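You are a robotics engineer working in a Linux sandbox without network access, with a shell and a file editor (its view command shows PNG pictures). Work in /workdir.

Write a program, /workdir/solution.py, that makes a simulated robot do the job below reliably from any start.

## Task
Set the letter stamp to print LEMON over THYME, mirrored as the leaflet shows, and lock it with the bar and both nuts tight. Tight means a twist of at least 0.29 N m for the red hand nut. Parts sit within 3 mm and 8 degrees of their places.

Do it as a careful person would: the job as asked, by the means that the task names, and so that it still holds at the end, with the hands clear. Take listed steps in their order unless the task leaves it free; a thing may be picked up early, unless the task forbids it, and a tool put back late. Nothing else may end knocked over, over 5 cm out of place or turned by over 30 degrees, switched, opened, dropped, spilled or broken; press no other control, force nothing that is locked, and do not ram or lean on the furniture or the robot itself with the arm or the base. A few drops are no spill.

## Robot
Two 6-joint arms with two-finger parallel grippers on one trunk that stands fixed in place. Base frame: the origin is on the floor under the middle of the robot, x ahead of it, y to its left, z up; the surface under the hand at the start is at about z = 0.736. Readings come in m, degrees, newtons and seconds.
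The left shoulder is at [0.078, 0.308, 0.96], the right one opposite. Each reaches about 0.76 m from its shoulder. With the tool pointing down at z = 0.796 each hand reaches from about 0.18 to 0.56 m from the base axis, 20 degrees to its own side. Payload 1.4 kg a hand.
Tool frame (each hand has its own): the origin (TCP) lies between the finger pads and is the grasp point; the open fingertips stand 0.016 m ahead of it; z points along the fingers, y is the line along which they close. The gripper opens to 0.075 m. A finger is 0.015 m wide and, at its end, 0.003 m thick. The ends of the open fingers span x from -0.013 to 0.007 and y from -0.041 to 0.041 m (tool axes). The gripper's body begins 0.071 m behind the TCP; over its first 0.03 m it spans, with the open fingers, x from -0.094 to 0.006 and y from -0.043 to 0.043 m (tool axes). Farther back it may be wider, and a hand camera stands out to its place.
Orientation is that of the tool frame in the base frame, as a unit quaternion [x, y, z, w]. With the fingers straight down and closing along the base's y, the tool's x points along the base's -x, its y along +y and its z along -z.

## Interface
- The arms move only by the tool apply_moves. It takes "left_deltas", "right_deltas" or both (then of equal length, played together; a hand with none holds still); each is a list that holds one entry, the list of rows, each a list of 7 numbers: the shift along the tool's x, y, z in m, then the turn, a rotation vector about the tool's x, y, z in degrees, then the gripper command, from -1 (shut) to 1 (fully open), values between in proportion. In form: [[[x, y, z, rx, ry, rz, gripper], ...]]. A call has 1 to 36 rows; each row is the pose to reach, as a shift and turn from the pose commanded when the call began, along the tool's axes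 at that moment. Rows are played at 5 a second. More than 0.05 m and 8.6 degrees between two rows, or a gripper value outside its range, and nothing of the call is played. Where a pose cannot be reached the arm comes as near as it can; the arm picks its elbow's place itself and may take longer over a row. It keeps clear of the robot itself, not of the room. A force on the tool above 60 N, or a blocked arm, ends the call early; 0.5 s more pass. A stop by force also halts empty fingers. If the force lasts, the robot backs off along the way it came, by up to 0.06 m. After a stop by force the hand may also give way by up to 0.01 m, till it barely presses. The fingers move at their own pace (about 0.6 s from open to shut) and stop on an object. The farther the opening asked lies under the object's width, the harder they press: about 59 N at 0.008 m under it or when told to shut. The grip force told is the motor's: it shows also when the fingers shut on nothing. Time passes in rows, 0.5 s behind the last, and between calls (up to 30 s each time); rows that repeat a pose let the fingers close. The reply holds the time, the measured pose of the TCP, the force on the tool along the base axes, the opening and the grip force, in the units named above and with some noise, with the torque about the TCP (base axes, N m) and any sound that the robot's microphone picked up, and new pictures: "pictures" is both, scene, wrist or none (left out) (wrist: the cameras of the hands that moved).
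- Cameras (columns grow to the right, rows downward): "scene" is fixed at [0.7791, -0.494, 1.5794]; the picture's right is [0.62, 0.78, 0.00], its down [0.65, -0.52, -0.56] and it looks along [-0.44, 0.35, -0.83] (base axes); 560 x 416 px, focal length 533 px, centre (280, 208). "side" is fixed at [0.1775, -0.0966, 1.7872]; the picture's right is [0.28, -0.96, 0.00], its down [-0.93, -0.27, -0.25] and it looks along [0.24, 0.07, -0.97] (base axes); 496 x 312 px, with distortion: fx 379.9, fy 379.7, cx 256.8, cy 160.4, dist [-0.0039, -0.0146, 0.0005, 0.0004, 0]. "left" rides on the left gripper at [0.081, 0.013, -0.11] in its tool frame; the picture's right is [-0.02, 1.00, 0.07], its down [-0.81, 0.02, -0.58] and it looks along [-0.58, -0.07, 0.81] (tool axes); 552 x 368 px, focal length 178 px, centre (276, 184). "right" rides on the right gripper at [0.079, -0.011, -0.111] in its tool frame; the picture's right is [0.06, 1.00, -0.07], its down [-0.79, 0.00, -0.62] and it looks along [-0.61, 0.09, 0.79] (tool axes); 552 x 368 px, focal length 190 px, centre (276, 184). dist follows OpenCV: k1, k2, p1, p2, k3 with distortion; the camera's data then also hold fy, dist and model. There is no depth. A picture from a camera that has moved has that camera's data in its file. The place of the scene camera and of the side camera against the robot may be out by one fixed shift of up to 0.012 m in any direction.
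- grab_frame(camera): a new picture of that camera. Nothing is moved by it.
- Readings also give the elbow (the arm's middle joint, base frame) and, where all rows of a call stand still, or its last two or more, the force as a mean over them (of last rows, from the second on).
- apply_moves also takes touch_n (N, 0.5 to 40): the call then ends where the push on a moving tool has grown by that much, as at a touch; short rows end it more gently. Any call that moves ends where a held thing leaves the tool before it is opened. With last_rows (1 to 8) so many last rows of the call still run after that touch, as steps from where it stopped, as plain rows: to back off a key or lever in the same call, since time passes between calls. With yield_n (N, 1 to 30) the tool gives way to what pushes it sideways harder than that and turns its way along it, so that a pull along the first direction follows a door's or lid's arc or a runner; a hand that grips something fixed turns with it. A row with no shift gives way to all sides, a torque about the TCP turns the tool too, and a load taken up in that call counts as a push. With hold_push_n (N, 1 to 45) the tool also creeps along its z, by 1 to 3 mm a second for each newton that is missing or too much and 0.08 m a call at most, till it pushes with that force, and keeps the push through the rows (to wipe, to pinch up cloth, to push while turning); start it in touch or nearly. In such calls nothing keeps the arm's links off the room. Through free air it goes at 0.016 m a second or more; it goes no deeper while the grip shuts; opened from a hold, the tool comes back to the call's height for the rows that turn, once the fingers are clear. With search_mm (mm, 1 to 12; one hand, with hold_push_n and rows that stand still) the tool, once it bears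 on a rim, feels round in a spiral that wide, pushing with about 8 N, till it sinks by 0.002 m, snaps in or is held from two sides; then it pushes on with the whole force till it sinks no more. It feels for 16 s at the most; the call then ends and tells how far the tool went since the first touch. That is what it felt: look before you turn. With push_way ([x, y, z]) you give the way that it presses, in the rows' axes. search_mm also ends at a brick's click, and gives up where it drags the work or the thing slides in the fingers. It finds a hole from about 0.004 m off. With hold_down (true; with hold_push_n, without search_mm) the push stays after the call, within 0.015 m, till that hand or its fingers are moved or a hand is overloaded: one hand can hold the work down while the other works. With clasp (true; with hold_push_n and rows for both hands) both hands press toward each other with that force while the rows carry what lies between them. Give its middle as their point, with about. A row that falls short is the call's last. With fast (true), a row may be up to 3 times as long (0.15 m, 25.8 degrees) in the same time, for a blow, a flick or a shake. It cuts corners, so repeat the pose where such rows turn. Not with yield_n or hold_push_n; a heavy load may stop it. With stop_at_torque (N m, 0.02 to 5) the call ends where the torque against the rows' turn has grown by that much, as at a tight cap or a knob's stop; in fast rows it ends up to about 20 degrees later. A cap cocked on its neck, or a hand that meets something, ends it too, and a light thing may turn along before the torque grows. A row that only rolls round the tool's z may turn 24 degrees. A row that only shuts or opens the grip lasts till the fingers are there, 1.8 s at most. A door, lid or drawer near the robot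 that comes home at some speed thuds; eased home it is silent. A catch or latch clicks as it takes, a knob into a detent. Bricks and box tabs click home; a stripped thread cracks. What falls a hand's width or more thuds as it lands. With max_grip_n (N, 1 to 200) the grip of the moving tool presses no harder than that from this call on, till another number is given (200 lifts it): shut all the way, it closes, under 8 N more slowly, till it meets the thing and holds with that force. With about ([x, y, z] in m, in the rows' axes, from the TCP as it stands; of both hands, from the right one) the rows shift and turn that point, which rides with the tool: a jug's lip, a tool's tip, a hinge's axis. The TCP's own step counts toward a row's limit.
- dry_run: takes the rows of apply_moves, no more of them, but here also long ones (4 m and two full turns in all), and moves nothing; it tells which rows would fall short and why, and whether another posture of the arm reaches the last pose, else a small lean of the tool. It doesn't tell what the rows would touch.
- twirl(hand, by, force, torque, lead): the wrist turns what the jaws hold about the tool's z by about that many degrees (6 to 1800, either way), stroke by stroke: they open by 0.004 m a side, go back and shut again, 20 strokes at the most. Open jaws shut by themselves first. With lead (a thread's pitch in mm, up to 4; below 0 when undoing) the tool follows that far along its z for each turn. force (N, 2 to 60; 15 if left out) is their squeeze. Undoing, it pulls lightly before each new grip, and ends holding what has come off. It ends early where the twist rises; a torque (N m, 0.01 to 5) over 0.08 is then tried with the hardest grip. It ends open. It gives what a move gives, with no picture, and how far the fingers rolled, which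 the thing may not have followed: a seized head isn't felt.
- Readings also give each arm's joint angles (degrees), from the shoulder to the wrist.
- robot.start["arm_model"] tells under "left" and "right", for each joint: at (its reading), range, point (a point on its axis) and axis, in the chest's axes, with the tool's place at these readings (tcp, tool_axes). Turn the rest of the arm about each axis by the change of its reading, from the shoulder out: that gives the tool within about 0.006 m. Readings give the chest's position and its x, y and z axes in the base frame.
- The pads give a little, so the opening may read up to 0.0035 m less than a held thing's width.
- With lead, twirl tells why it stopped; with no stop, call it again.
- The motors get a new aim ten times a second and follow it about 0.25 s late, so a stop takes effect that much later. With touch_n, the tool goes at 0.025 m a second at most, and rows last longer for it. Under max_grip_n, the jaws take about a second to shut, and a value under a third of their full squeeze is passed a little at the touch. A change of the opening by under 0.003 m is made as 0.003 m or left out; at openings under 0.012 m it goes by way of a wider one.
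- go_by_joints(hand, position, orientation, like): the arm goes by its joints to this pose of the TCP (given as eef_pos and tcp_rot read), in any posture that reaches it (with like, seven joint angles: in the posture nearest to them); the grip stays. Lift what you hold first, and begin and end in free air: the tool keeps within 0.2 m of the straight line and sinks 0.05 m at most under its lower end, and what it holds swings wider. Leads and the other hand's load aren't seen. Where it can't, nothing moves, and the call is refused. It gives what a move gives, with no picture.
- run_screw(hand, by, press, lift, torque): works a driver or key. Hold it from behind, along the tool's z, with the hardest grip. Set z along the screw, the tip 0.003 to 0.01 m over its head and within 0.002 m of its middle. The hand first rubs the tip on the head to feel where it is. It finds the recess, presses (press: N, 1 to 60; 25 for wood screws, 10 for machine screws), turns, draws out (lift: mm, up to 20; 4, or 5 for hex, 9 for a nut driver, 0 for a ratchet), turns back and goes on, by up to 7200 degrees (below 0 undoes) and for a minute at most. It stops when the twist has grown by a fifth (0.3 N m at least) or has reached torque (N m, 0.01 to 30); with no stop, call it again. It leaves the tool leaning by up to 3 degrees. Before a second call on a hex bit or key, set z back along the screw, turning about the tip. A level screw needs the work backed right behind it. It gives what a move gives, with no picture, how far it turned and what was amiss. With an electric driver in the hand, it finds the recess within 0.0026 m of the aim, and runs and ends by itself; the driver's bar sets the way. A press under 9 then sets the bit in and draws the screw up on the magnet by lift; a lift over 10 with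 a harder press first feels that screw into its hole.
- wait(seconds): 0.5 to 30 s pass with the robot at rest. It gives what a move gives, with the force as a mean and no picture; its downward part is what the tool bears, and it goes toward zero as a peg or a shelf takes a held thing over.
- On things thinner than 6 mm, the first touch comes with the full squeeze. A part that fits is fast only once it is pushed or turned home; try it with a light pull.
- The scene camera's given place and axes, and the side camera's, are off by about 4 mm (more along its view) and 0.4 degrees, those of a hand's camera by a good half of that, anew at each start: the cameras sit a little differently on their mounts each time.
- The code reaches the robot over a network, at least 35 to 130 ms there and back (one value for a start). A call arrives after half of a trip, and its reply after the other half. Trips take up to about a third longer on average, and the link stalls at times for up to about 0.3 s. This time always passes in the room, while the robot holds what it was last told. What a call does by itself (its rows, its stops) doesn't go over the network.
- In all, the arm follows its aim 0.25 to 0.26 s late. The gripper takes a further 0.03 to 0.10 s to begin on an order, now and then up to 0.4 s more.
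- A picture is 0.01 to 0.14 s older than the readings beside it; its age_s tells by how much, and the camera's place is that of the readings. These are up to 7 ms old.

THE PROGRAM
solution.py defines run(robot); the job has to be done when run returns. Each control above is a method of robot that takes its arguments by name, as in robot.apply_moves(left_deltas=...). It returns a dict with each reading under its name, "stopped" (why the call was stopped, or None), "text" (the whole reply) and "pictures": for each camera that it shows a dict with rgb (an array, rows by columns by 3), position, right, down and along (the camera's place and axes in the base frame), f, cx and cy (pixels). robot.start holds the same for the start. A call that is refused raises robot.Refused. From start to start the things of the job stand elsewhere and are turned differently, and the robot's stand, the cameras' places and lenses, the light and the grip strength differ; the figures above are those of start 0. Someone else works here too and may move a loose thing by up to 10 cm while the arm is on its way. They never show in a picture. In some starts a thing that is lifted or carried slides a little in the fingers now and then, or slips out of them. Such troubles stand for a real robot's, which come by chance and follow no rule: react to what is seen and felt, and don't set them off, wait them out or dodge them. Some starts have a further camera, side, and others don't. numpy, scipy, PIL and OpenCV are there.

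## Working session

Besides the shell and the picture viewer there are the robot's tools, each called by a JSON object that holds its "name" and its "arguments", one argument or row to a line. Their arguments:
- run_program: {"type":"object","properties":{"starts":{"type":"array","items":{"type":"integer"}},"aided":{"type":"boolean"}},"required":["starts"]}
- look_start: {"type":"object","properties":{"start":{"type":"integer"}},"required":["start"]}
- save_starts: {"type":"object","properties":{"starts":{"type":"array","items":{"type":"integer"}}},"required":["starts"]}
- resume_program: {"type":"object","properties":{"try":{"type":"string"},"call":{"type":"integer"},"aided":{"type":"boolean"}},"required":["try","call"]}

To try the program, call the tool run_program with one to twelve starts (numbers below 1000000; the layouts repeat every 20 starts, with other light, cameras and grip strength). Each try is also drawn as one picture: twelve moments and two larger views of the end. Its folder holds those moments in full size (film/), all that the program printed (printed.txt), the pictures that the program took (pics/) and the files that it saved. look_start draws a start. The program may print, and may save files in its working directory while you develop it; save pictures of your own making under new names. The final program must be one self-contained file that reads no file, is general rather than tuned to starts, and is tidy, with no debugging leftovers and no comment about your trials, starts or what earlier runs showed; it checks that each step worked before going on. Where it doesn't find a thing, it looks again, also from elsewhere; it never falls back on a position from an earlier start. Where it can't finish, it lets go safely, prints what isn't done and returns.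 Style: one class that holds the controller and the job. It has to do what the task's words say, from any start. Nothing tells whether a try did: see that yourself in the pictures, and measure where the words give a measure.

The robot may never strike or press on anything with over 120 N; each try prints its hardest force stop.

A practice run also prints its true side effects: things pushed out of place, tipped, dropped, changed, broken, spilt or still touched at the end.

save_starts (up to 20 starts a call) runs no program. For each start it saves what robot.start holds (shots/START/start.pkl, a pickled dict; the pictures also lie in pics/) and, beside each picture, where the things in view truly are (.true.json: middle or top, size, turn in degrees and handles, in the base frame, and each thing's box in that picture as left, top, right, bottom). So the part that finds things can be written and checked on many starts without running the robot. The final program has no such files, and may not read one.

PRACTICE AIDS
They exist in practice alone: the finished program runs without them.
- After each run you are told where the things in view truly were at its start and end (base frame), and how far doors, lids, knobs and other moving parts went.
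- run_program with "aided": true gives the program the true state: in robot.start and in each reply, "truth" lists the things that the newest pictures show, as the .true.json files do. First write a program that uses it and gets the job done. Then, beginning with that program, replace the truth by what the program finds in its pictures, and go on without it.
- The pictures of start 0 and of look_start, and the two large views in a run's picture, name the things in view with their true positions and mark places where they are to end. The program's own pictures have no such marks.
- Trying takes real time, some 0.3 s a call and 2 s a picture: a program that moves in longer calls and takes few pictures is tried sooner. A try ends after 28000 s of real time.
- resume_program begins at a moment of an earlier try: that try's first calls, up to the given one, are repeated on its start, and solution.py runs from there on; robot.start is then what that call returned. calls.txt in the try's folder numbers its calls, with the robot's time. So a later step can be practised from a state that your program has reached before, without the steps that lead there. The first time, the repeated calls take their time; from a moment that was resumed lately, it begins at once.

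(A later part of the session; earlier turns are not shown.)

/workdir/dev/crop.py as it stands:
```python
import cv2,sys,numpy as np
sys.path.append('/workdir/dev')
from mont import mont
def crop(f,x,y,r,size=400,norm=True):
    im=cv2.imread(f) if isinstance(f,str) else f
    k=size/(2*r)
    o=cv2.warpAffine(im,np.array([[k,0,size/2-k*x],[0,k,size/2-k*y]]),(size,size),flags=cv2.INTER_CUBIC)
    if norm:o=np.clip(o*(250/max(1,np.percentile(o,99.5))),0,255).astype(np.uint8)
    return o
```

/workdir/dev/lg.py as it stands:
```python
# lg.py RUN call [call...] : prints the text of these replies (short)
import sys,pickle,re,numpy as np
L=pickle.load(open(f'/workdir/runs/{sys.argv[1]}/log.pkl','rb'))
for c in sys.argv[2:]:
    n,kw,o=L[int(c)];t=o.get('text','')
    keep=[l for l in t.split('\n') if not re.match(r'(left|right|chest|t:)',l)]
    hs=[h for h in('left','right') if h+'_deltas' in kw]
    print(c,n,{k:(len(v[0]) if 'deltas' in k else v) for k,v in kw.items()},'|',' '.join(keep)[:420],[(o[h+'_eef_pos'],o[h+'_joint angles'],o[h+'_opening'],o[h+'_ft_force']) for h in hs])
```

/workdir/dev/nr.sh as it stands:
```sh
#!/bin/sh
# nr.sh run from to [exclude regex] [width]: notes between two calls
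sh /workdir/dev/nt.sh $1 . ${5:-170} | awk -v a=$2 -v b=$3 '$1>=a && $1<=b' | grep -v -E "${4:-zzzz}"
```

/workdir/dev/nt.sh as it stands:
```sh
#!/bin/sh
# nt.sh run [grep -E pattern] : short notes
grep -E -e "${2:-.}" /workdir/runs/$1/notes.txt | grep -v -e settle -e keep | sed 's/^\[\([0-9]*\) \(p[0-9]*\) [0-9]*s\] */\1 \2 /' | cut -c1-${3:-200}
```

```bash
cd /workdir && cat src/p8_do.py
```

```text
    # ------------------------------------------------------------ picking up and putting down

    def contact_height(self, hand, aimed):
        """How far above its aim lies what the tool presses on; the readings miss a fifth of the arm's give."""
        return 1.25 * (self.tool(hand) - aimed)[2, 3]

    def touch_down(self, hand, pose, depths=(0.005, 0.009, 0.013)):
        """Lowers the tool past the pose at which it should touch; gives how far above that pose it did."""
        for depth in depths:
            self.glide(hand, shift(z=-depth) @ pose, speed=0.025)
            pressed = self.contact_height(hand, shift(z=-depth) @ pose)
            note("  touch", (pressed - depth) * 1000, "pressed", pressed * 1000, self.reply[hand + "_ft_force"])
            if pressed * max(self.reply[hand + "_ft_force"][2] / 10, 1) > 0.003:
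                break
        return pressed - depth

    def check_load(self, view):
        """Finds in a picture how the load sits between the fingers."""
        load = self.arms[view.hand].load
        in_tool = altered(view, pose=self.mount(view.hand))
        spread = [0.1, 1, 0.1, 0.1, 0.1, 0.3] if load.name == "bar" else [3, 0.5, 0.3, 0.1, 0.1, 0.1]
        matches = [match_part(in_tool, load.name, self.scale, shift(slide) @ load.held, spread, (2, 1))
                   for slide in ((0,) if load.name == "bar" else (0, -0.004, 0.004))]
        match = max(matches, key=lambda match: match.score + match.strokes - 40 * abs(match.pose - load.held)[0, 3])
        note("  load", match.score, to_vector(shift(z=-PAD) @ match.pose @ inv(load.held) @ shift(z=PAD)) / VECTOR_UNIT, match.strokes, match.outline)
        snap(match, "load")  #dev
        if match.score > (0.75 if load.name == "nut" else 0.3):
            load.held = match.pose

    def close_in(self, hand, thing, grip, height, least):
        """Takes a look at a thing and moves to that height over its grip; gives the camera's pose."""
        view = self.look(hand)
        if thing is self.stamp:
            self.require_stamp(view)
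        elif self.confirm(view, thing) < least:
            thing.checked = False
            raise InterruptedError("a part was not in its place")
        if self.settle(hand, shift(z=height) @ thing.pose @ grip, 0.0015 + height / 5) > 0.008 + height / 5:
            raise InterruptedError("the hand was hindered")
        return view.pose

    def pick(self, thing, plan):
        """Closes in on a thing by sight, feels for the surface under it if there is room, and lifts it."""
        hand, arm, grip = plan.hand, self.arms[plan.hand], turn(2, plan.slack) @ plan.grip
        opening = self.opening_for(thing, plan.width)
        surface = lowest(thing.pose, self.corners_of(thing.name)) + (thing is self.stamp) * PLATE * self.scale * MM
        low = lowest(thing.pose @ grip, finger_corners(1, 0)) - surface
        feel = low < 0.008 or self.feeling_effort(hand, thing.pose @ grip[None], thing, opening) < 12
        arm.failures.append(thing.pose @ grip)
        arm.opening = OPEN
        self.move_over(hand, thing.pose @ grip)
        arm.opening = opening if feel else plan.width + FINGER_ROOM
        self.close_in(hand, thing, grip, 0.025, 0.3)
        eye = self.close_in(hand, thing, grip, max(0.007 - low, 0), 0.12)
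        if feel:
            self.glide(hand, shift(z=0.007 - low) @ thing.pose @ grip)
            thing.pose = along_ray(thing.pose, eye, self.touch_down(hand, shift(z=-low) @ thing.pose @ grip))
            self.glide(hand, shift(z=max(0.003 - low, 0)) @ thing.pose @ grip)
            if thing is not self.stamp:
                self.close_in(hand, thing, grip, max(0.001 - low, 0), 0)
        tool = self.tool(hand)
        self.set_fingers(hand, SHUT)
        thing.held, thing.width = inv(tool) @ thing.pose @ turn(2, plan.slack), plan.width
        thing.held[1, 3] = inv(plan.grip)[1, 3]
        note("  grip", self.reply[hand + "_opening"] * 1000, plan.width * 1000, self.reply[hand + "_grasp_force"], (thing.held - inv(plan.grip))[:3, 3] * 1000)
        if not -0.004 < self.reply[hand + "_opening"] - plan.width < 0.0025:
            self.set_fingers(hand, plan.width + FINGER_ROOM)
            thing.checked = False
            raise InterruptedError("the grip missed")
        arm.load, thing.trust = thing, 1.0
        arm.failures.pop()
        if thing is not self.stamp:
            self.rise(hand)
            self.check_load(self.look(hand))

    def rake_in(self, thing, plan):
        """Draws a part that can't be gripped where it lies nearer to an arm."""
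        self.arms[plan.hand].opening = SHUT
        self.arms[plan.hand].failures.append(thing.pose @ plan.grip)
        self.move_over(plan.hand, thing.pose @ plan.grip)
        for height, least in ((0.025, 0.3), (0.01, 0)):
            self.close_in(plan.hand, thing, plan.grip, height, least)
        pose = thing.pose @ plan.grip
        pose = shift(z=self.touch_down(plan.hand, pose) - 0.005) @ pose
        self.glide(plan.hand, shift(*plan.way) @ pose, speed=0.03)
        self.rise(plan.hand)
        thing.pose, thing.checked = shift(*plan.way) @ thing.pose, False

    def release(self, hand, room=FINGER_ROOM):
        arm = self.arms[hand]
        load, arm.load = arm.load, None
        load.pose = self.tool(hand) @ load.held
        self.set_fingers(hand, load.width + room)
        self.rise(hand)
        self.set_fingers(hand, OPEN)

    def set_down(self, hand, spot):
        load = self.arms[hand].load
        self.move_over(hand, spot @ inv(load.held))
        view = self.look(hand)
        self.check_load(view)
        self.check_spot(view, load, spot)
        self.settle(hand, shift(z=0.007) @ spot @ inv(load.held), 0.003)
        height = self.touch_down(hand, spot @ inv(load.held))
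        self.glide(hand, shift(z=height - 0.001) @ spot @ inv(load.held))
        self.release(hand)
        load.pose[2, 3] = spot[2, 3]
        load.checked = self.confirm(self.look(hand), load) > 0.3 and load.name != "?"

    def put_aside(self, hand):
        """Puts the load down in the best free place."""
        load = self.arms[hand].load
        spots, costs = self.resting_places(load)
        spots, costs = spots.reshape(-1, 4, 4), (costs + self.effort(hand, spots @ inv(load.held))).ravel()
        costs += self.crowding(spots @ inv(load.held), load.width + FINGER_ROOM, load)
        if not np.isfinite(costs).any():
            raise RuntimeError(f"there is no room to put the {load.name} down")
        self.set_down(hand, spots[costs.argmin()])

    def require_stamp(self, view):
        """Makes sure that the stamp is still about where it was, and finds how the load sits."""
        before, hand = self.stamp.pose, view.hand
        if self.arms[hand].load:
            self.check_load(view)
        if not self.locate_stamp(view):
            self.search_stamp(hand)
        elif norm((self.stamp.pose - before)[:3, 3]) < 0.02:
            return
        raise InterruptedError("the stamp was not in its place")

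    def arrange_stamp(self):
        """True if the stamp is within good reach; else clears a part out of its way or moves it."""
        pending = self.pending()
        urgent = pending[:1] if pending[0] in TYPE_SEATS else pending
        handy = all(self.seat_effort(seat, self.stamp.pose[None]).min() < 2.5 for seat in urgent)
        if self.fitted and handy and not self.overhangs():
            return True
        plan = self.choose_berth()
        if plan.hand is None:
            return True
        obstacles = sorted(self.in_the_way(self.stamp_path(plan.spot)), key=lambda thing: thing.checked)
        if not obstacles:
            self.move_stamp(plan)
        elif not obstacles[0].checked:
            self.examine(obstacles[0])
        else:
            self.clear_away(obstacles[0])
        return False

    def clear_away(self, thing):
        """Moves a part out of the stamp's way; if that is much harder than reckoned, the berth is chosen anew."""
        seat = next(seat for seat in SEATS if kind_of(seat.name) == kind_of(thing.name))
        plan = self.plan(thing, seat, direct=False)
        if plan.cost > 5 * self.burden_of(thing):
            self.burdens[thing.name] = plan.cost / 3
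        else:
            self.pick(thing, plan)
            self.set_down(plan.hand, plan.spot)

    def slide_stamp(self, plan):
        """Slides the stamp by its type, which is held lightly and right down on the plate so that it can't tip."""
        hand, arm, stamp = plan.hand, self.arms[plan.hand], self.stamp
        arm.opening = plan.width + FINGER_ROOM
        self.move_over(hand, stamp.pose @ plan.grip)
        for height in (0.025, 0.007):
            self.close_in(hand, stamp, plan.grip, height, 0)
        stamp.pose = shift(z=self.touch_down(hand, stamp.pose @ plan.grip)) @ stamp.pose
        stamp.held, stamp.width = inv(self.tool(hand)) @ stamp.pose, plan.width
        arm.load, arm.opening = stamp, plan.width - 0.0025
        path = shift(z=-0.003) @ self.stamp_path(plan.spot)[::2] @ plan.grip
        self.glide(hand, *path, speed=0.04)
        lag = (path[-1] - self.tool(hand))[:2, 3]
        self.glide(hand, shift(*lag.clip(-0.025, 0.025)) @ path[-1], speed=0.04)
        note("  slid", lag * 1000, (path[-1] - self.tool(hand))[:3, 3] * 1000, self.reply[hand + "_opening"] * 1000, plan.width * 1000, self.reply[hand + "_grasp_force"], self.reply[hand + "_ft_force"])

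    def move_stamp(self, plan):
        view = self.view_from_above([plan.hand], plan.spot[:3, 3], 0.24, TRAVEL_HEIGHT) or self.look(plan.hand)
        self.check_spot(view, self.stamp, plan.spot)
        if BAR_SEAT in self.fitted:
            self.slide_stamp(plan)
        else:
            self.pick(self.stamp, plan)
            path = self.stamp_path(plan.spot)[::2] @ inv(self.stamp.held)
            self.glide(plan.hand, *shift(z=0.018) @ path, speed=0.05)
            self.touch_down(plan.hand, path[-1])
        self.release(plan.hand)
        self.require_stamp(self.look(plan.hand))

    # ------------------------------------------------------------ fitting the parts

    def load_offset(self, hand, seat):
        """Shift and turn of the load from its seat."""
        return to_vector(inv(self.seat_pose(seat)) @ self.tool(hand) @ self.arms[hand].load.held)

    def seating(self, hand, seat):
        """The tool's pose in which the load is in its seat."""
        place = self.seat_pose(seat)
        return (upright(hand, place) if seat.name == "nut" else place) @ inv(self.arms[hand].load.held)

    def guide(self, hand, *poses, speed=0.025):
        """Moves the load along straight lines."""
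        self.glide(hand, *(pose @ inv(self.arms[hand].load.held) for pose in poses), speed=speed)

    def gauge_load(self, hand, pose):
        """Rests the load in a pose, to learn how far it is from the camera; False if it finds no rest there."""
        load = self.arms[hand].load
        self.guide(hand, shift(z=0.007) @ pose, speed=0.06)
        height, tool = self.touch_down(hand, pose @ inv(load.held), (0.005, 0.009)), self.tool(hand)
        rests = -0.0065 < height < 0.01
        if rests:
            load.held = inv(tool) @ along_ray(tool @ load.held, tool @ self.mount(hand), -height)
        return rests

    def aim_at(self, hand, seat, loose=()):
        """Renews the stamp's pose from close by, but keeps the height at which the seat was felt."""
        felt = self.seat_pose(seat)[2, 3]
        self.locate_stamp(self.look(hand), loose)
        self.stamp.pose = shift(z=felt - self.seat_pose(seat)[2, 3]) @ self.stamp.pose

    def press_along(self, hand, poses):
        """Moves the load through poses; gives the height at which it ends."""
        path = poses @ inv(self.arms[hand].load.held)
        self.follow(hand, path[1:])
        return poses[-1, 2, 3] + self.contact_height(hand, path[-1])

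    def insert_block(self, hand, seat, attempt):
        """Dips one corner of the tilted block into the pocket, slides it into the pocket's corner and rights it there.

        That pushes the stamp a little toward the corner's side, so the side with more room is taken.
        """
        def poses(side, *steps):
            return self.seat_pose(seat) @ [dipped(self.scale, side, *step) for step in steps]

        def cost(side):
            pushed = self.stamp.pose @ shift(y=0.008 * side)
            room = min(self.footing_of(pushed), self.room_at(self.rim_of(pushed), self.stamp).min(), 0.03)
            inward = side * seat.y < 0
            return (self.effort(hand, poses(side, (0, 0, 0)) @ inv(load.held))[0]
                    + (-1)**attempt * (inward * (1.5 if len(self.fitted) > 4 else 0.2) + ((0.03 - room) / 0.015)**2))

        load = self.arms[hand].load
        side = min((-1, 1), key=cost)
        on_rim = self.seat_pose(seat) @ shift(-0.009, 0.005 * np.sign(seat.y), POCKET_DEPTH * self.scale * MM)
        self.guide(hand, shift(z=0.032) @ on_rim, speed=0.08)
        if not self.gauge_load(hand, on_rim):
            return False
        self.guide(hand, shift(z=0.005) @ on_rim, *poses(side, (0, 4, 5)), speed=0.04)
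        self.aim_at(hand, seat)
        path = poses(side, *insertion((3.5, 2, 5, 3.5, 0.5)[attempt]))
        self.settle(hand, path[0] @ inv(load.held), 0.0015)
        height = self.press_along(hand, path) - self.seat_pose(seat)[2, 3]
        note("  insert", side, height * 1000, self.load_offset(hand, seat) / VECTOR_UNIT, self.reply[hand + "_ft_force"], "attempt", attempt)
        return abs(height) < 0.004

    def stud_top(self, hand, seat):
        """Pose of the top of the stud that a part goes onto first, turned as the part is then."""
        top = self.on_stamp((seat.x or STUD_X, 0, PLATE + STUD))
        return upright(hand, top) if seat.name == "nut" else top

    def hook_on(self, hand, seat, hole=0.0, pitch=0.0):
        """Taps the load on the stud, beside its hole and then in a spiral round it; True once it has sunk on.

        Where a tap ends higher than those before, they had sunk unnoticed, and the spiral begins anew.
        """
        def poised(x, y):
            return self.stud_top(hand, seat) @ turn(1, pitch) @ shift(x - hole, y)

        self.guide(hand, shift(z=0.012) @ poised(0, 0), speed=0.06)
        self.aim_at(hand, seat)
        if not self.gauge_load(hand, poised(0.005 + hole / 16, 0)):
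            return False
        level, misses, grip = 0.0, 0, inv(self.arms[hand].load.held)
        for _ in range(20):
            offset = spiral(0.8 * MM, 20)[misses] - [pitch * 0.1 * MM, 0]
            self.glide(hand, shift(z=0.007) @ self.tool(hand), shift(z=level + 0.007) @ poised(*offset) @ grip)
            self.aim_at(hand, seat)
            self.settle(hand, shift(z=level + 0.005) @ poised(*offset) @ grip, 0.0015)
            rise = self.touch_down(hand, shift(z=level) @ poised(*offset) @ grip, [0.006])
            note("  tap", offset * 1000, rise * 1000, self.load_offset(hand, seat)[:3] * 1000, spy(self, hand, seat))
            if rise < -0.0018:
                self.aim_at(hand, seat)
                miss = (self.tool(hand) @ inv(grip) @ shift(hole) - self.stud_top(hand, seat))[:2, 3]
                note("  miss", miss * 1000)
                return norm(miss) < 0.007
            level, misses = (level + rise, 0) if rise > 0.002 else (level + rise / 2, misses + 1)
        return False

    def feel(self, hand, pose, most=0.0):
        """How far above a pose the shut fingertips touch something that stands `most` above it at the most."""
        self.arms[hand].opening = SHUT
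        self.move_over(hand, pose)
        self.settle(hand, shift(z=most + 0.008) @ pose, 0.002)
        return self.touch_down(hand, pose, np.arange(0.005 - most, 0.016, 0.005))

    def rub_home(self, hand):
        """Feels the plate, then rubs with the fingertips on the bar's far end until it lies flat on the plate."""
        beside = self.on_far_end() @ shift(0.016, [-0.022, 0.022], self.size_of("bar")[2])
        pose = shift(z=self.feel(hand, beside[self.effort(hand, beside).argmin()])) @ self.on_far_end()
        height, angles = self.feel(hand, pose, STUD * MM), np.linspace(0, 4 * np.pi, 21)
        for radius in (0.004, 0.004, 0.006, 0.006, 0.008, 0.008):
            note("  bar end", height * 1000)
            if height < 0.003:
                break
            self.follow(hand, shift(radius * np.cos(angles), radius * np.sin(angles), height - 0.004) @ pose)
            height += self.touch_down(hand, shift(z=height) @ pose, np.arange(0.005, height + 0.012, 0.006))
        return -0.005 < height < 0.003

    def lay_bar(self, hand, seat):
        """Hooks the held end of the bar onto its stud and lowers the bar between the rows."""
        hole = STUD_X * self.scale * MM
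        if not self.hook_on(hand, seat, hole, BAR_PITCH):
            return False
        for steps, short in ((SINKING, 0.005), (wobble(LOWERING, [3.5, 0, 0, 0, 0], 14), 0.012)):
            path = hooked(self.stud_top(hand, seat), hole, *steps.T)
            height = self.press_along(hand, path) - path[-1, 2, 3]
            note("  lower", height * 1000, self.load_offset(hand, seat) / VECTOR_UNIT, self.reply[hand + "_ft_force"], spy(self, hand, seat))
            if height > short:
                raise InterruptedError("the bar did not go down")
        return True

    def on_far_end(self, stamps=None):
        """The tool's pose in which the fingertips rest on the far end of the seated bar."""
        return self.on_stamp((-56, 0, PLATE + SIZE["bar"][2]), stamps) @ DOWN @ shift(z=-TIP)

    def start_nut(self, hand, seat):
        """Sets the nut on its stud and turns it a little under light pressure, so that the thread takes."""
        if not self.hook_on(hand, seat):
            return False
        self.press_along(hand, upright(hand, shift(z=-0.009) @ self.stud_top(hand, seat), 30 * ease(8)))
        note("  started", spy(self, hand, seat))
        return True

    def is_seated(self, hand, seat):
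        """Whether the part that has just been let go is in its seat: the bar is felt, the others are looked at."""
        if seat.name == "bar":
            self.aim_at(hand, seat, (seat,))
            return self.rub_home(hand)
        for roll in (None, 0, 70, -70):
            view = self.look(hand) if roll is None else self.view_from_above(
                [hand], self.seat_pose(seat)[:3, 3], 0.18, TRAVEL_HEIGHT, roll)
            if view and self.locate_stamp(view, (seat,)):
                if shows_part(view, seat.name, self.seat_pose(seat), self.scale):
                    return True
                note("  letter not read", roll)
        return False

    def take_back(self, hand, thing, seat):
        """Grips a part again that is not in its seat as it should be."""
        self.rise(hand)
        self.arms[hand].opening = thing.width + 0.01
        self.move_over(hand, self.seat_pose(seat) @ inv(thing.held))
        self.aim_at(hand, seat, (seat,))
        for height in (0.02, 0):
            self.settle(hand, self.seat_pose(seat) @ shift(z=height) @ inv(thing.held), 0.002)
        self.set_fingers(hand, SHUT)
        self.arms[hand].load = thing

    def brace_stamp(self, hand, seat):
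        """Stands the shut fingers beside the stamp's far end and leaves them there."""
        view = self.view_from_above([hand], self.middle_of(self.stamp), 0.2, TRAVEL_HEIGHT)
        self.require_stamp(view or self.look(hand))
        poses, costs = (values[0] for values in self.bracing_effort(hand, seat, self.stamp.pose[None]))
        pose = poses[(costs + self.crowding(poses, SHUT, self.stamp)).argmin()]
        off = shift(*0.012 * np.sign(seat.x) * self.stamp.pose[:2, 1])
        self.arms[hand].opening = SHUT
        self.move_over(hand, off @ pose)
        self.glide(hand, off @ pose, pose)
        self.arms[hand].parked = True

    def gauge_nut(self, hand, poses, place):
        """How far off its place a nut is seen at each roll of the wrist; the arm's errors turn along with the wrist."""
        offsets = []
        for roll in NUT_ROLLS:
            self.glide(hand, poses(roll, 0.022), speed=0.1)
            found = sight(self.look(hand), "nut", place, 0.02, self.scale)
            offsets.append(found[0].pose[:2, 3] - place[:2] if found else (0, 0))
        note("  nut offsets", np.multiply(offsets, 1000))
        return np.transpose(offsets)

    def turn_nut(self, hand, poses, drag):
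        """Turns the held nut by half a turn, in small steps from where it resists; gives the twist at the end."""
        roll, twist = -90, 0.0
        while roll < 82 and twist < TIGHT:
            rolls = np.linspace(roll, 90, 2 + int(90 - roll) // 6)
            resisted = not self.follow(hand, poses(rolls, -0.004), stop_at_torque=0.25)
            roll = max(roll, to_vector(inv(poses(0)) @ self.tool(hand))[5]) if resisted else 90
            twist = 0.0 if resisted else self.reply[hand + "_torque"][2] - drag
            note("  stroke", resisted, roll, twist, self.reply[hand + "_opening"] * 1000, self.reply[hand + "_ft_force"], spy(self, hand, self.pending()[0]))
            while (resisted or 0.15 < twist < TIGHT) and roll < 100:
                resisted, roll = False, roll + 4
                self.follow(hand, poses(np.array([roll - 2, roll]), -0.004))
                twist = self.reply[hand + "_torque"][2] - drag
                note("  step", roll, twist, self.reply[hand + "_ft_force"], self.reply[other_than(hand) + "_ft_force"])
        if twist > 0.1:
            self.glide(hand, poses(roll - 10 * twist), speed=0.02)
        return twist

    def tighten(self, seat):
        """Screws a nut down in half turns until the twist has risen enough, while the other hand braces the stamp."""
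        def poses(roll, lift=0.0):
            x, y = (np.interp(roll, NUT_ROLLS, values) for values in offsets)
            return shift(x, y, height + lift) @ upright(hand, self.seat_pose(seat), roll) @ grip

        hand, grips = HANDS[self.seat_effort(seat, self.stamp.pose[None]).argmin()], grips_of("nut", self.scale)
        grip, (width, _, thickness) = grips.poses[grips.fitting.argmin()], self.size_of("nut")
        height, offsets, drags = 0.0, np.zeros((2, len(NUT_ROLLS))), [0.1]
        if not self.is_seated(hand, seat):
            self.fitted = self.fitted[:-1]
            raise InterruptedError("the nut has come off")
        self.brace_stamp(other_than(hand), seat)
        self.move_over(hand, poses(0))
        self.require_stamp(self.look(hand))
        height = self.feel(hand, poses(0, thickness - lowest(grip, finger_corners(1, 0))), 0.006)
        self.glide(hand, poses(0, 0.022))
        self.set_fingers(hand, width + FINGER_ROOM)
        self.aim_at(hand, seat)
        offsets = self.gauge_nut(hand, poses, self.seat_pose(seat)[:3, 3] + [0, 0, height])
        for _ in range(24):
            self.glide(hand, poses(0, 0.022), poses(-90, 0.022), speed=0.1)
            self.glide(hand, poses(-90))
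            self.set_fingers(hand, SHUT)
            if abs(self.reply[hand + "_opening"] - width) > 0.004:
                raise InterruptedError("the grip missed the nut")
            twist = self.turn_nut(hand, poses, np.median(drags))
            if twist < 0.1:
                drags.append(self.reply[hand + "_torque"][2])
                height -= THREAD / 2 * MM
            self.set_fingers(hand, width + 0.007)
            self.glide(hand, shift(z=0.022) @ self.tool(hand), speed=0.1)
            self.arms[hand].opening = width + FINGER_ROOM
            if twist >= TIGHT:
                self.tight += (seat,)
                self.locate_stamp(self.look(hand))
                note("TIGHT", twist, seated(self, seat))
                return
        raise InterruptedError("the nut did not tighten")

    def put_in(self, hand, seat):
        """Brings the load into its seat, in a few attempts if need be."""
        for attempt in range(5):
            self.move_over(hand, self.seating(hand, seat))
            self.require_stamp(self.look(hand))
            if seat in TYPE_SEATS:
                done = self.insert_block(hand, seat, attempt)
            else:
                done = self.lay_bar(hand, seat) if seat == BAR_SEAT else self.start_nut(hand, seat)
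            if done:
                return
        raise InterruptedError("a part did not go in")

    def fit_part(self, seat):
        """Fits a part, or else brings it to where it can be taken in a better grip."""
        self.berth = self.stamp.pose
        thing = self.find(seat.name)
        reach = self.reach_effort(thing, thing.pose[None])[0]
        if reach > (30 if thing.name in STROKES else 5) and (plan := self.plan_rake(thing)).cost < 2 * reach:
            self.rake_in(thing, plan)
            return
        if np.isinf(reach) or np.isinf((plan := self.plan(thing, seat, direct=thing.name == seat.name)).cost):
            if thing.name == seat.name:
                raise RuntimeError(f"the {seat.name} can't be brought to its seat")
            self.forget(thing)
            return
        self.pick(thing, plan)
        hand = plan.hand
        if plan.spot is not None:
            self.set_down(hand, plan.spot)
            self.relays += 1
            return
        self.arms[hand].failures.append(self.seating(hand, seat))
        self.put_in(hand, seat)
        self.release(hand, 0.007)
        if not self.is_seated(hand, seat):
            self.take_back(hand, thing, seat)
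            raise InterruptedError("a part was not in its seat")
        self.forget(thing)
        self.arms[hand].failures.pop()
        self.fitted, self.relays, self.burdens = self.fitted + (seat,), 0, {}
        note("FITTED", seat, seated(self, seat))

    # ------------------------------------------------------------ the job

    def free(self, hand):
        """Empties and raises a hand."""
        arm, opening = self.arms[hand], self.reply[hand + "_opening"]
        load = arm.load
        if load and opening < 0.4 * load.width:
            arm.load, load.checked, pose = None, False, self.tool(hand) @ load.held
            load.pose = shift(*pose[:2, 3], self.table) @ turn(2, heading(pose[:, 0]))
            note("DROPPED", load.name)
        elif load and load is self.stamp:
            self.touch_down(hand, shift(z=self.table - (self.tool(hand) @ load.held)[2, 3]) @ self.tool(hand))
            self.release(hand)
        elif load:
            self.put_aside(hand)
        elif arm.opening == SHUT and opening > 0.003:
            self.set_fingers(hand, opening + 0.008)
        self.rise(hand)

    def recover(self):
        """Frees both hands; where one is hindered, the other makes way for the next try."""
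        for hand in HANDS:
            try:
                self.free(hand)
            except InterruptedError:
                self.travel(other_than(hand), PARK[other_than(hand)])
                raise

    def advance(self):
        """Takes the next step of the job."""
        seat = self.pending()[0]
        if self.ground is None:
            self.look_round()
        elif self.arrange_stamp():
            (self.tighten if seat in self.fitted else self.fit_part)(seat)

    def work(self):
        restore(self)  #dev
        steps = Counter()
        while self.pending():
            steps[self.pending()[0]] += 1
            if steps[self.pending()[0]] > (16 if self.fitted else 30) or self.reply["t"] > PATIENCE:
                raise RuntimeError("there were too many setbacks")
            try:
                self.recover()
                keep(self)  #dev
                self.advance()
            except (InterruptedError, ValueError, self.robot.Refused) as setback:
                note("SETBACK", setback)

    def withdraw(self):
        """Lets go of everything and takes both hands clear."""
        for _ in range(3):
            with suppress(InterruptedError, RuntimeError, self.robot.Refused):
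                self.recover()
                keep(self)  #dev
                for hand in HANDS:
                    self.arms[hand].opening, self.arms[hand].parked = OPEN, False
                    self.park(hand)
                return

    def run(self):
        try:
            self.work()
        except RuntimeError as reason:
            note("GAVE UP", reason)
            print(f"Not done, as {reason}: " + ", ".join(seat.name for seat in self.pending()))
        self.withdraw()


def run(robot):
    StampSetter(robot).run()
```

```bash
cd /workdir && sh dev/nr.sh 049_start368 200 420 | cut -c1-230 | head -150; ls runs/049_start368; ls runs/049_start368/film
```

```text
200 p67 load 0.7 [0.43 -0.05 -0.23 -0 0.04 0] 0.93 0.76
200 p67 stamp [0.78 0.78] 0.8 [-2.5 -0.42 -0.28 -0.64 -0.38 -0.29]
203 p67 touch -1.04 pressed 3.96 [2.3 0 7.2]
205 p68 stamp [0.76 0.76] 0.73 [-0.69 0.99 -1.8 -0.43 0.11 0.07]
209 p68 insert -1 -0.31 [0.73 -0.88 -1.2 -0.17 -0.33 -0.26] [-4.4 -1.2 6.9] attempt 0
215 p69 stamp [0.77 0.76] 0.99 [1.2 -2 0.19 -0.42 0.09 0.74]
215 p69 FITTED [M 0 17 24] 
218 p70 near O 0.02 [[O 0.6]]
218 p70 at 
218 p70 plan O left cost 4.63 take 0.27 grip 16 slack 0 tilt 30 [0.34 -0.04]
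220 p71 confirm O [0.53 0.74] 0.79 0.93 1 [-2.6 1.9 -0.01 0 -0 -1.2]
222 p72 confirm O [0.53 0.68] 0.75 0.91 1 [-4.5 0.11 -0.5 0 -0 -0.02]
226 p72 touch -4.4 pressed 0.6 [-12 2.2 5.3]
227 p72 touch -4.26 pressed 4.74 [-13.3 2.3 9.2]
229 p73 confirm O [0.26 0.66] 0.78 0.84 1 [3.7 -2.2 0.9 0.01 -0 -0.07]
231 p73 grip 16.1 16.23 52 [-0.1 0 0.36]
233 p74 load 0.81 [2 -0.52 -0.1 0 -0 -0.01] 0.94 0.92
235 p75 load 0.7 [0.24 -0.1 -0.05 -0.01 -0.01 -0] 0.89 0.82
237 p75 touch -3.17 pressed 1.83 [0.5 0.1 7.1]
238 p75 touch -3.48 pressed 5.52 [0.5 2.1 16.8]
245 p76 confirm O [0.08 0.71] 0.83 0.85 1 [-1.9 3.4 -0.01 0.01 0 0.99]
245 p76 plan O right cost 0.09 take 0 grip 67 slack 0 tilt 0.79 direct
248 p77 confirm O [0.31 0.73] 0.82 0.89 1 [3.8 1.8 -0.05 -0.01 -0 -0.56]
250 p78 confirm O [0.61 0.6] 0.71 0.86 1 [1.4 0.74 -0.02 -0.01 -0 -0.81]
253 p78 touch -0.08 pressed 4.92 [-4 -4.2 11.2]
255 p79 confirm O [0.51 0.52] 0.67 0.78 1 [-0.94 -0.56 0.02 0.01 0 0.59]
258 p79 grip 15.6 16.23 51.6 [1.3 0 0.23]
260 p80 load 0.71 [-2.9 -0.1 0.04 0 -0.01 -0] 0.82 0.44
262 p81 load 0.58 [0.68 0.01 -0.19 0.01 0.02 -0] 0.94 0.68
262 p81 stamp [0.78 0.78] 0.83 [-1.9 -0.54 0.03 -0.59 -0.23 -0.32]
265 p81 touch -2.66 pressed 2.34 [-2.4 -1 8.9]
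266 p81 touch -2.66 pressed 6.34 [0.2 -0.6 13.4]
268 p82 stamp [0.78 0.79] 0.77 [-0.63 1.2 -1.4 -0.19 0.09 0.14]
272 p82 insert -1 0.35 [-0.47 -2.5 -0.66 -0.71 -0.31 -0.45] [-5.9 -3.3 7.4] attempt 0
278 p83 stamp [0.78 0.78] 0.98 [-2.1 -4.5 -0.45 -0.59 0.06 1.1]
278 p83 FITTED [O -16.5 17 24] 
280 p84 near N 0.02 [[N 0.76]]
280 p84 at 
280 p84 plan N right cost 0.1 take 0 grip 67 slack 0 tilt 0 direct
282 p85 confirm N [0.45 0.48] 0.59 0.8 1 [-0.69 -1.9 -0 0 -0 0.4]
284 p86 confirm N [0.48 0.48] 0.62 0.78 1 [-0.48 0.12 -0.01 0 -0 0.68]
287 p86 touch -0.21 pressed 4.79 [-4.6 -5.1 11.6]
289 p87 confirm N [0.56 0.54] 0.63 0.89 1 [-0.22 1.1 -0.01 -0 -0 -0.39]
293 p87 grip 15.6 16.23 52.5 [-1 0 -0.44]
295 p88 load 0.83 [-0.34 0.15 -0 -0 0.02 0] 0.93 0.62
297 p89 load 0.7 [0.27 -0.38 -0.14 0.01 0.03 -0] 0.94 0.68
297 p89 stamp [0.77 0.77] 0.87 [-1.2 -0.25 0.19 -0.42 0.44 -0.07]
300 p89 touch -4.46 pressed 0.54 [-0.4 0.4 7.1]
301 p89 touch -4.96 pressed 4.04 [4.7 -0.1 12.3]
303 p90 stamp [0.79 0.79] 0.82 [-0.28 1.6 -1.6 -0.06 0.41 0.09]
308 p90 insert -1 0.66 [1.4 -0.57 -0.37 -0.36 -0.6 -0.34] [-5.7 -2.6 7.7] attempt 0
314 p91 stamp [0.52 0.52 0.17] 0.97 [0.45 -3.2 0.1 -0.53 0.44 -0.1]
314 p91 letter not read None
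316 p92 stamp [0.49 0.49 0.49] 0.98 [-0.08 0.04 -1 -0.82 -0 0.1]
316 p92 letter not read 0
318 p93 stamp [0.53 0.53 0.53] 0.96 [0.19 0.42 1 -0.25 -0.08 -0.09]
318 p93 letter not read 70
320 p94 stamp [0.57 0.57] 1 [-2.2 -0.61 -0.33 -0.3 -0.08 -0.26]
320 p94 letter not read -70
322 p95 stamp [0.52 0.52 0.52] 0.95 [2.7 -0.11 0.53 -0.69 0.11 0.28]
327 p95 SETBACK a part was not in its seat
327 p95 DROPPED N
330 p96 near N 0.02 []
330 p96 near N 0.14 []
333 p97 near N 0.02 []
333 p97 near N 0.14 []
336 p98 near Y 0.02 [[Y 0.81]]
336 p98 at 
338 p99 near A 0.02 [[A 0.7]]
338 p99 at 
340 p100 near R 0.02 [[R 0.35]]
340 p100 at 
343 p101 near ? 0.02 []
345 p102 near ? 0.02 []
347 p103 near L 0.02 []
349 p104 near ? 0.02 []
351 p105 near ? 0.02 []
354 p106 near ? 0.02 []
356 p107 near ? 0.02 []
358 p108 near ? 0.02 []
361 p109 near ? 0.02 [[? 0.57]]
361 p109 at 
363 p110 near ? 0.02 []
365 p111 near ? 0.02 []
367 p112 near ? 0.02 []
370 p113 near ? 0.02 []
372 p114 near ? 0.02 [[? 0.57]]
372 p114 at 
374 p115 near ? 0.02 []
376 p116 near ? 0.02 [[? 0.55]]
376 p116 at 
376 p116 rake ? right 0.62 45 100 51.36 [-0.03 -0.01 0]
378 p117 confirm ? [0.51 0.54] 0.6 0.6 1 [9.1 -0.1 -0.57 0 0.79 -0.14]
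381 p117 SETBACK the hand was hindered
381 p117 rake ? right 0.73 50 -100 51.36 [-0.03 -0.01 0]
383 p118 confirm ? [0.31] 0.35 0.16 1 [0.87 -0.22 -1.3 -0 -1 0.18]
385 p119 confirm ? [0.21] 0.23 0.23 1 [0.98 -0.24 -1.4 0 -2.1 0.36]
388 p119 SETBACK the hand was hindered
389 p119 rake ? right 1.02 55 50 51.36 [-0.03 -0.01 0]
391 p120 confirm ? [0.2] 0.22 -0 1 [0.36 0.05 0.41 -0.02 0.16 0]
391 p120 SETBACK a part was not in its place
394 p121 near ? 0.02 []
394 p121 near ? 0.14 []
397 p122 near ? 0.02 []
397 p122 near ? 0.14 []
399 p123 near ? 0.02 []
402 p124 near ? 0.02 []
405 p125 near ? 0.02 []
407 p126 near ? 0.02 []
409 p127 near ? 0.02 []
412 p128 near ? 0.02 []
414 p129 near ? 0.02 []
416 p130 near ? 0.02 []
419 p131 near ? 0.02 []
calls.txt
film
film.png
log.pkl
notes.txt
pics
printed.txt
snaps.pkl
solution.py
states.pkl
00_0s.png
01_30s.png
02_56s.png
03_127s.png
04_189s.png
05_274s.png
06_340s.png
07_473s.png
08_650s.png
09_848s.png
10_942s.png
11_1115s.png
```

```bash
cd /workdir && cat dev/pv.py; python dev/pv.py 049_start368 c 83 89 90 91 92 95; python dev/lg.py 049_start368 $(seq 297 327) | cut -c1-260
```

```text
# pv.py run mode n...   pictures by their number p..; mode f=full, c=crop round the fingers
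import sys,glob,os;sys.path.append('/workdir/dev')
from crop import *
d='/workdir/runs/'+sys.argv[1];F=sorted(glob.glob(d+'/pics/*.png'),key=lambda f:int(os.path.basename(f).split('_')[0]));N=sorted({int(os.path.basename(f).split('_')[0]) for f in F});ims=[]
for n in sys.argv[3:]:
    f=[f for f in F if int(os.path.basename(f).split('_')[0])==N[int(n)]][0]
    im=cv2.imread(f) if sys.argv[2]=='f' else crop(f,276,165,{'c':55,'m':100}[sys.argv[2]],330)
    cv2.putText(im,n,(2,14),0,.5,(255,0,0),1);ims.append(im)
cv2.imwrite('/workdir/dev/a.png',mont(ims,min(len(ims),2 if sys.argv[2]=='f' else 4)))
297 grab_frame {'camera': 'right'} | taken []
298 apply_moves {'right_deltas': 3, 'fast': True} |  [([0.492, -0.1447, 0.8387], [14.7, 46.2, 0.0, 71.9, 62.0, 91.1, 94.1], 0.0156, [9.7, 2.8, -0.8])]
299 apply_moves {'right_deltas': 5, 'fast': True} |  [([0.4917, -0.1448, 0.8115], [14.8, 47.8, 0.0, 75.6, 56.5, 91.5, 94.2], 0.0156, [-0.5, 0.0, 2.7])]
300 apply_moves {'right_deltas': 4, 'fast': True} |  [([0.4915, -0.1438, 0.8024], [14.8, 48.9, 0.0, 75.8, 55.4, 90.9, 94.1], 0.0154, [-0.4, 0.4, 7.1])]
301 apply_moves {'right_deltas': 3, 'fast': True} |  [([0.4916, -0.1442, 0.8012], [14.6, 48.9, 0.0, 76.1, 55.1, 90.6, 94.1], 0.0154, [4.7, -0.1, 12.3])]
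302 apply_moves {'right_deltas': 8, 'fast': True} |  [([0.4955, -0.1455, 0.8066], [9.5, 61.6, 0.0, 55.1, 73.6, 76.9, 86.7], 0.0154, [-11.4, -2.1, 0.0])]
303 grab_frame {'camera': 'right'} | taken []
304 apply_moves {'right_deltas': 3, 'fast': True} |  [([0.4948, -0.1414, 0.8044], [9.9, 62.1, 0.0, 55.0, 73.3, 76.5, 86.8], 0.0154, [-11.0, -1.8, 0.7])]
305 apply_moves {'right_deltas': 3, 'fast': True} |  [([0.4951, -0.1417, 0.8047], [9.8, 62.5, 0.0, 54.1, 74.1, 76.4, 86.6], 0.0154, [2.5, 0.0, 1.8])]
306 apply_moves {'right_deltas': 3, 'fast': True} |  [([0.4962, -0.1401, 0.8058], [10.0, 62.4, 0.0, 54.0, 74.0, 76.5, 87.0], 0.0154, [8.3, 0.0, -2.6])]
307 apply_moves {'right_deltas': 36, 'fast': True} |  [([0.4991, -0.1384, 0.7947], [14.8, 51.9, 0.0, 72.2, 56.2, 90.0, 93.9], 0.0156, [8.3, 2.9, 1.6])]
308 apply_moves {'right_deltas': 12, 'fast': True} |  [([0.4962, -0.1365, 0.7935], [15.3, 50.6, 0.0, 75.0, 54.0, 90.6, 95.0], 0.0156, [-5.7, -2.6, 7.7])]
309 apply_moves {'right_deltas': 1, 'fast': True} |  [([0.4971, -0.1367, 0.7948], [15.3, 50.5, 0.0, 74.8, 54.1, 90.5, 95.0], 0.0156, [3.5, 0.9, 1.0])]
310 apply_moves {'right_deltas': 2, 'fast': True} |  [([0.4944, -0.1376, 0.7928], [15.3, 50.4, 0.0, 75.4, 54.0, 90.5, 95.0], 0.0237, [7.9, 1.5, -2.2])]
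311 apply_moves {'right_deltas': 4, 'fast': True} |  [([0.492, -0.138, 0.8266], [15.3, 47.6, 0.0, 72.5, 60.3, 90.5, 95.0], 0.0237, [3.5, 0.7, -3.7])]
312 apply_moves {'right_deltas': 1, 'fast': True} |  [([0.4907, -0.1381, 0.826], [15.3, 47.5, 0.0, 72.7, 60.3, 90.5, 95.0], 0.0237, [5.5, 1.3, -0.8])]
313 apply_moves {'right_deltas': 2, 'fast': True} |  [([0.4909, -0.1383, 0.8258], [15.3, 47.6, 0.0, 72.7, 60.3, 90.5, 95.0], 0.0747, [5.9, 1.2, 0.0])]
314 grab_frame {'camera': 'right'} | taken []
315 apply_moves {'right_deltas': 9, 'fast': True} |  [([0.5102, -0.12, 0.8375], [21.9, 55.4, 0.0, 54.7, 60.2, 90.6, 1.7], 0.0747, [-11.3, -5.6, 0.4])]
316 grab_frame {'camera': 'right'} | taken []
317 apply_moves {'right_deltas': 8, 'fast': True} |  [([0.4855, -0.1054, 0.8273], [29.9, 54.7, 0.0, 59.4, 66.5, 90.5, -70.1], 0.0747, [5.6, 2.1, -1.7])]
318 grab_frame {'camera': 'right'} | taken []
319 apply_moves {'right_deltas': 13, 'fast': True} |  [([0.5133, -0.1549, 0.8315], [12.9, 56.9, 0.0, 54.2, 69.6, 90.6, 71.2], 0.0747, [4.9, 1.2, 1.8])]
320 grab_frame {'camera': 'right'} | taken []
321 apply_moves {'right_deltas': 6, 'fast': True} |  [([0.4945, -0.1409, 0.8246], [14.9, 48.7, 0.0, 70.8, 61.2, 90.6, 94.1], 0.026, [10.4, 2.6, -1.8])]
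322 grab_frame {'camera': 'right'} | taken []
323 apply_moves {'right_deltas': 4, 'fast': True} |  [([0.4973, -0.1373, 0.8125], [15.3, 49.2, 0.0, 72.8, 57.6, 90.8, 94.8], 0.026, [-4.8, -2.1, 3.8])]
324 apply_moves {'right_deltas': 4, 'fast': True} |  [([0.4943, -0.1376, 0.8069], [15.2, 49.4, 0.0, 73.8, 56.8, 90.4, 94.8], 0.026, [0.8, -4.9, 26.7])]
325 apply_moves {'right_deltas': 4, 'fast': True} |  [([0.4925, -0.1373, 0.7988], [15.4, 50.1, 0.0, 74.5, 55.7, 90.7, 94.6], 0.0258, [0.8, -1.6, 14.6])]
326 apply_moves {'right_deltas': 3, 'fast': True} |  [([0.4933, -0.1375, 0.7988], [15.3, 50.5, 0.0, 73.9, 56.3, 90.5, 94.7], 0.0258, [-8.1, -3.7, 12.7])]
327 apply_moves {'right_deltas': 2, 'fast': True} |  [([0.4891, -0.1364, 0.8024], [15.4, 49.9, 0.0, 74.2, 57.1, 89.9, 94.4], 0.0, [-7.9, -3.0, 3.2])]
```

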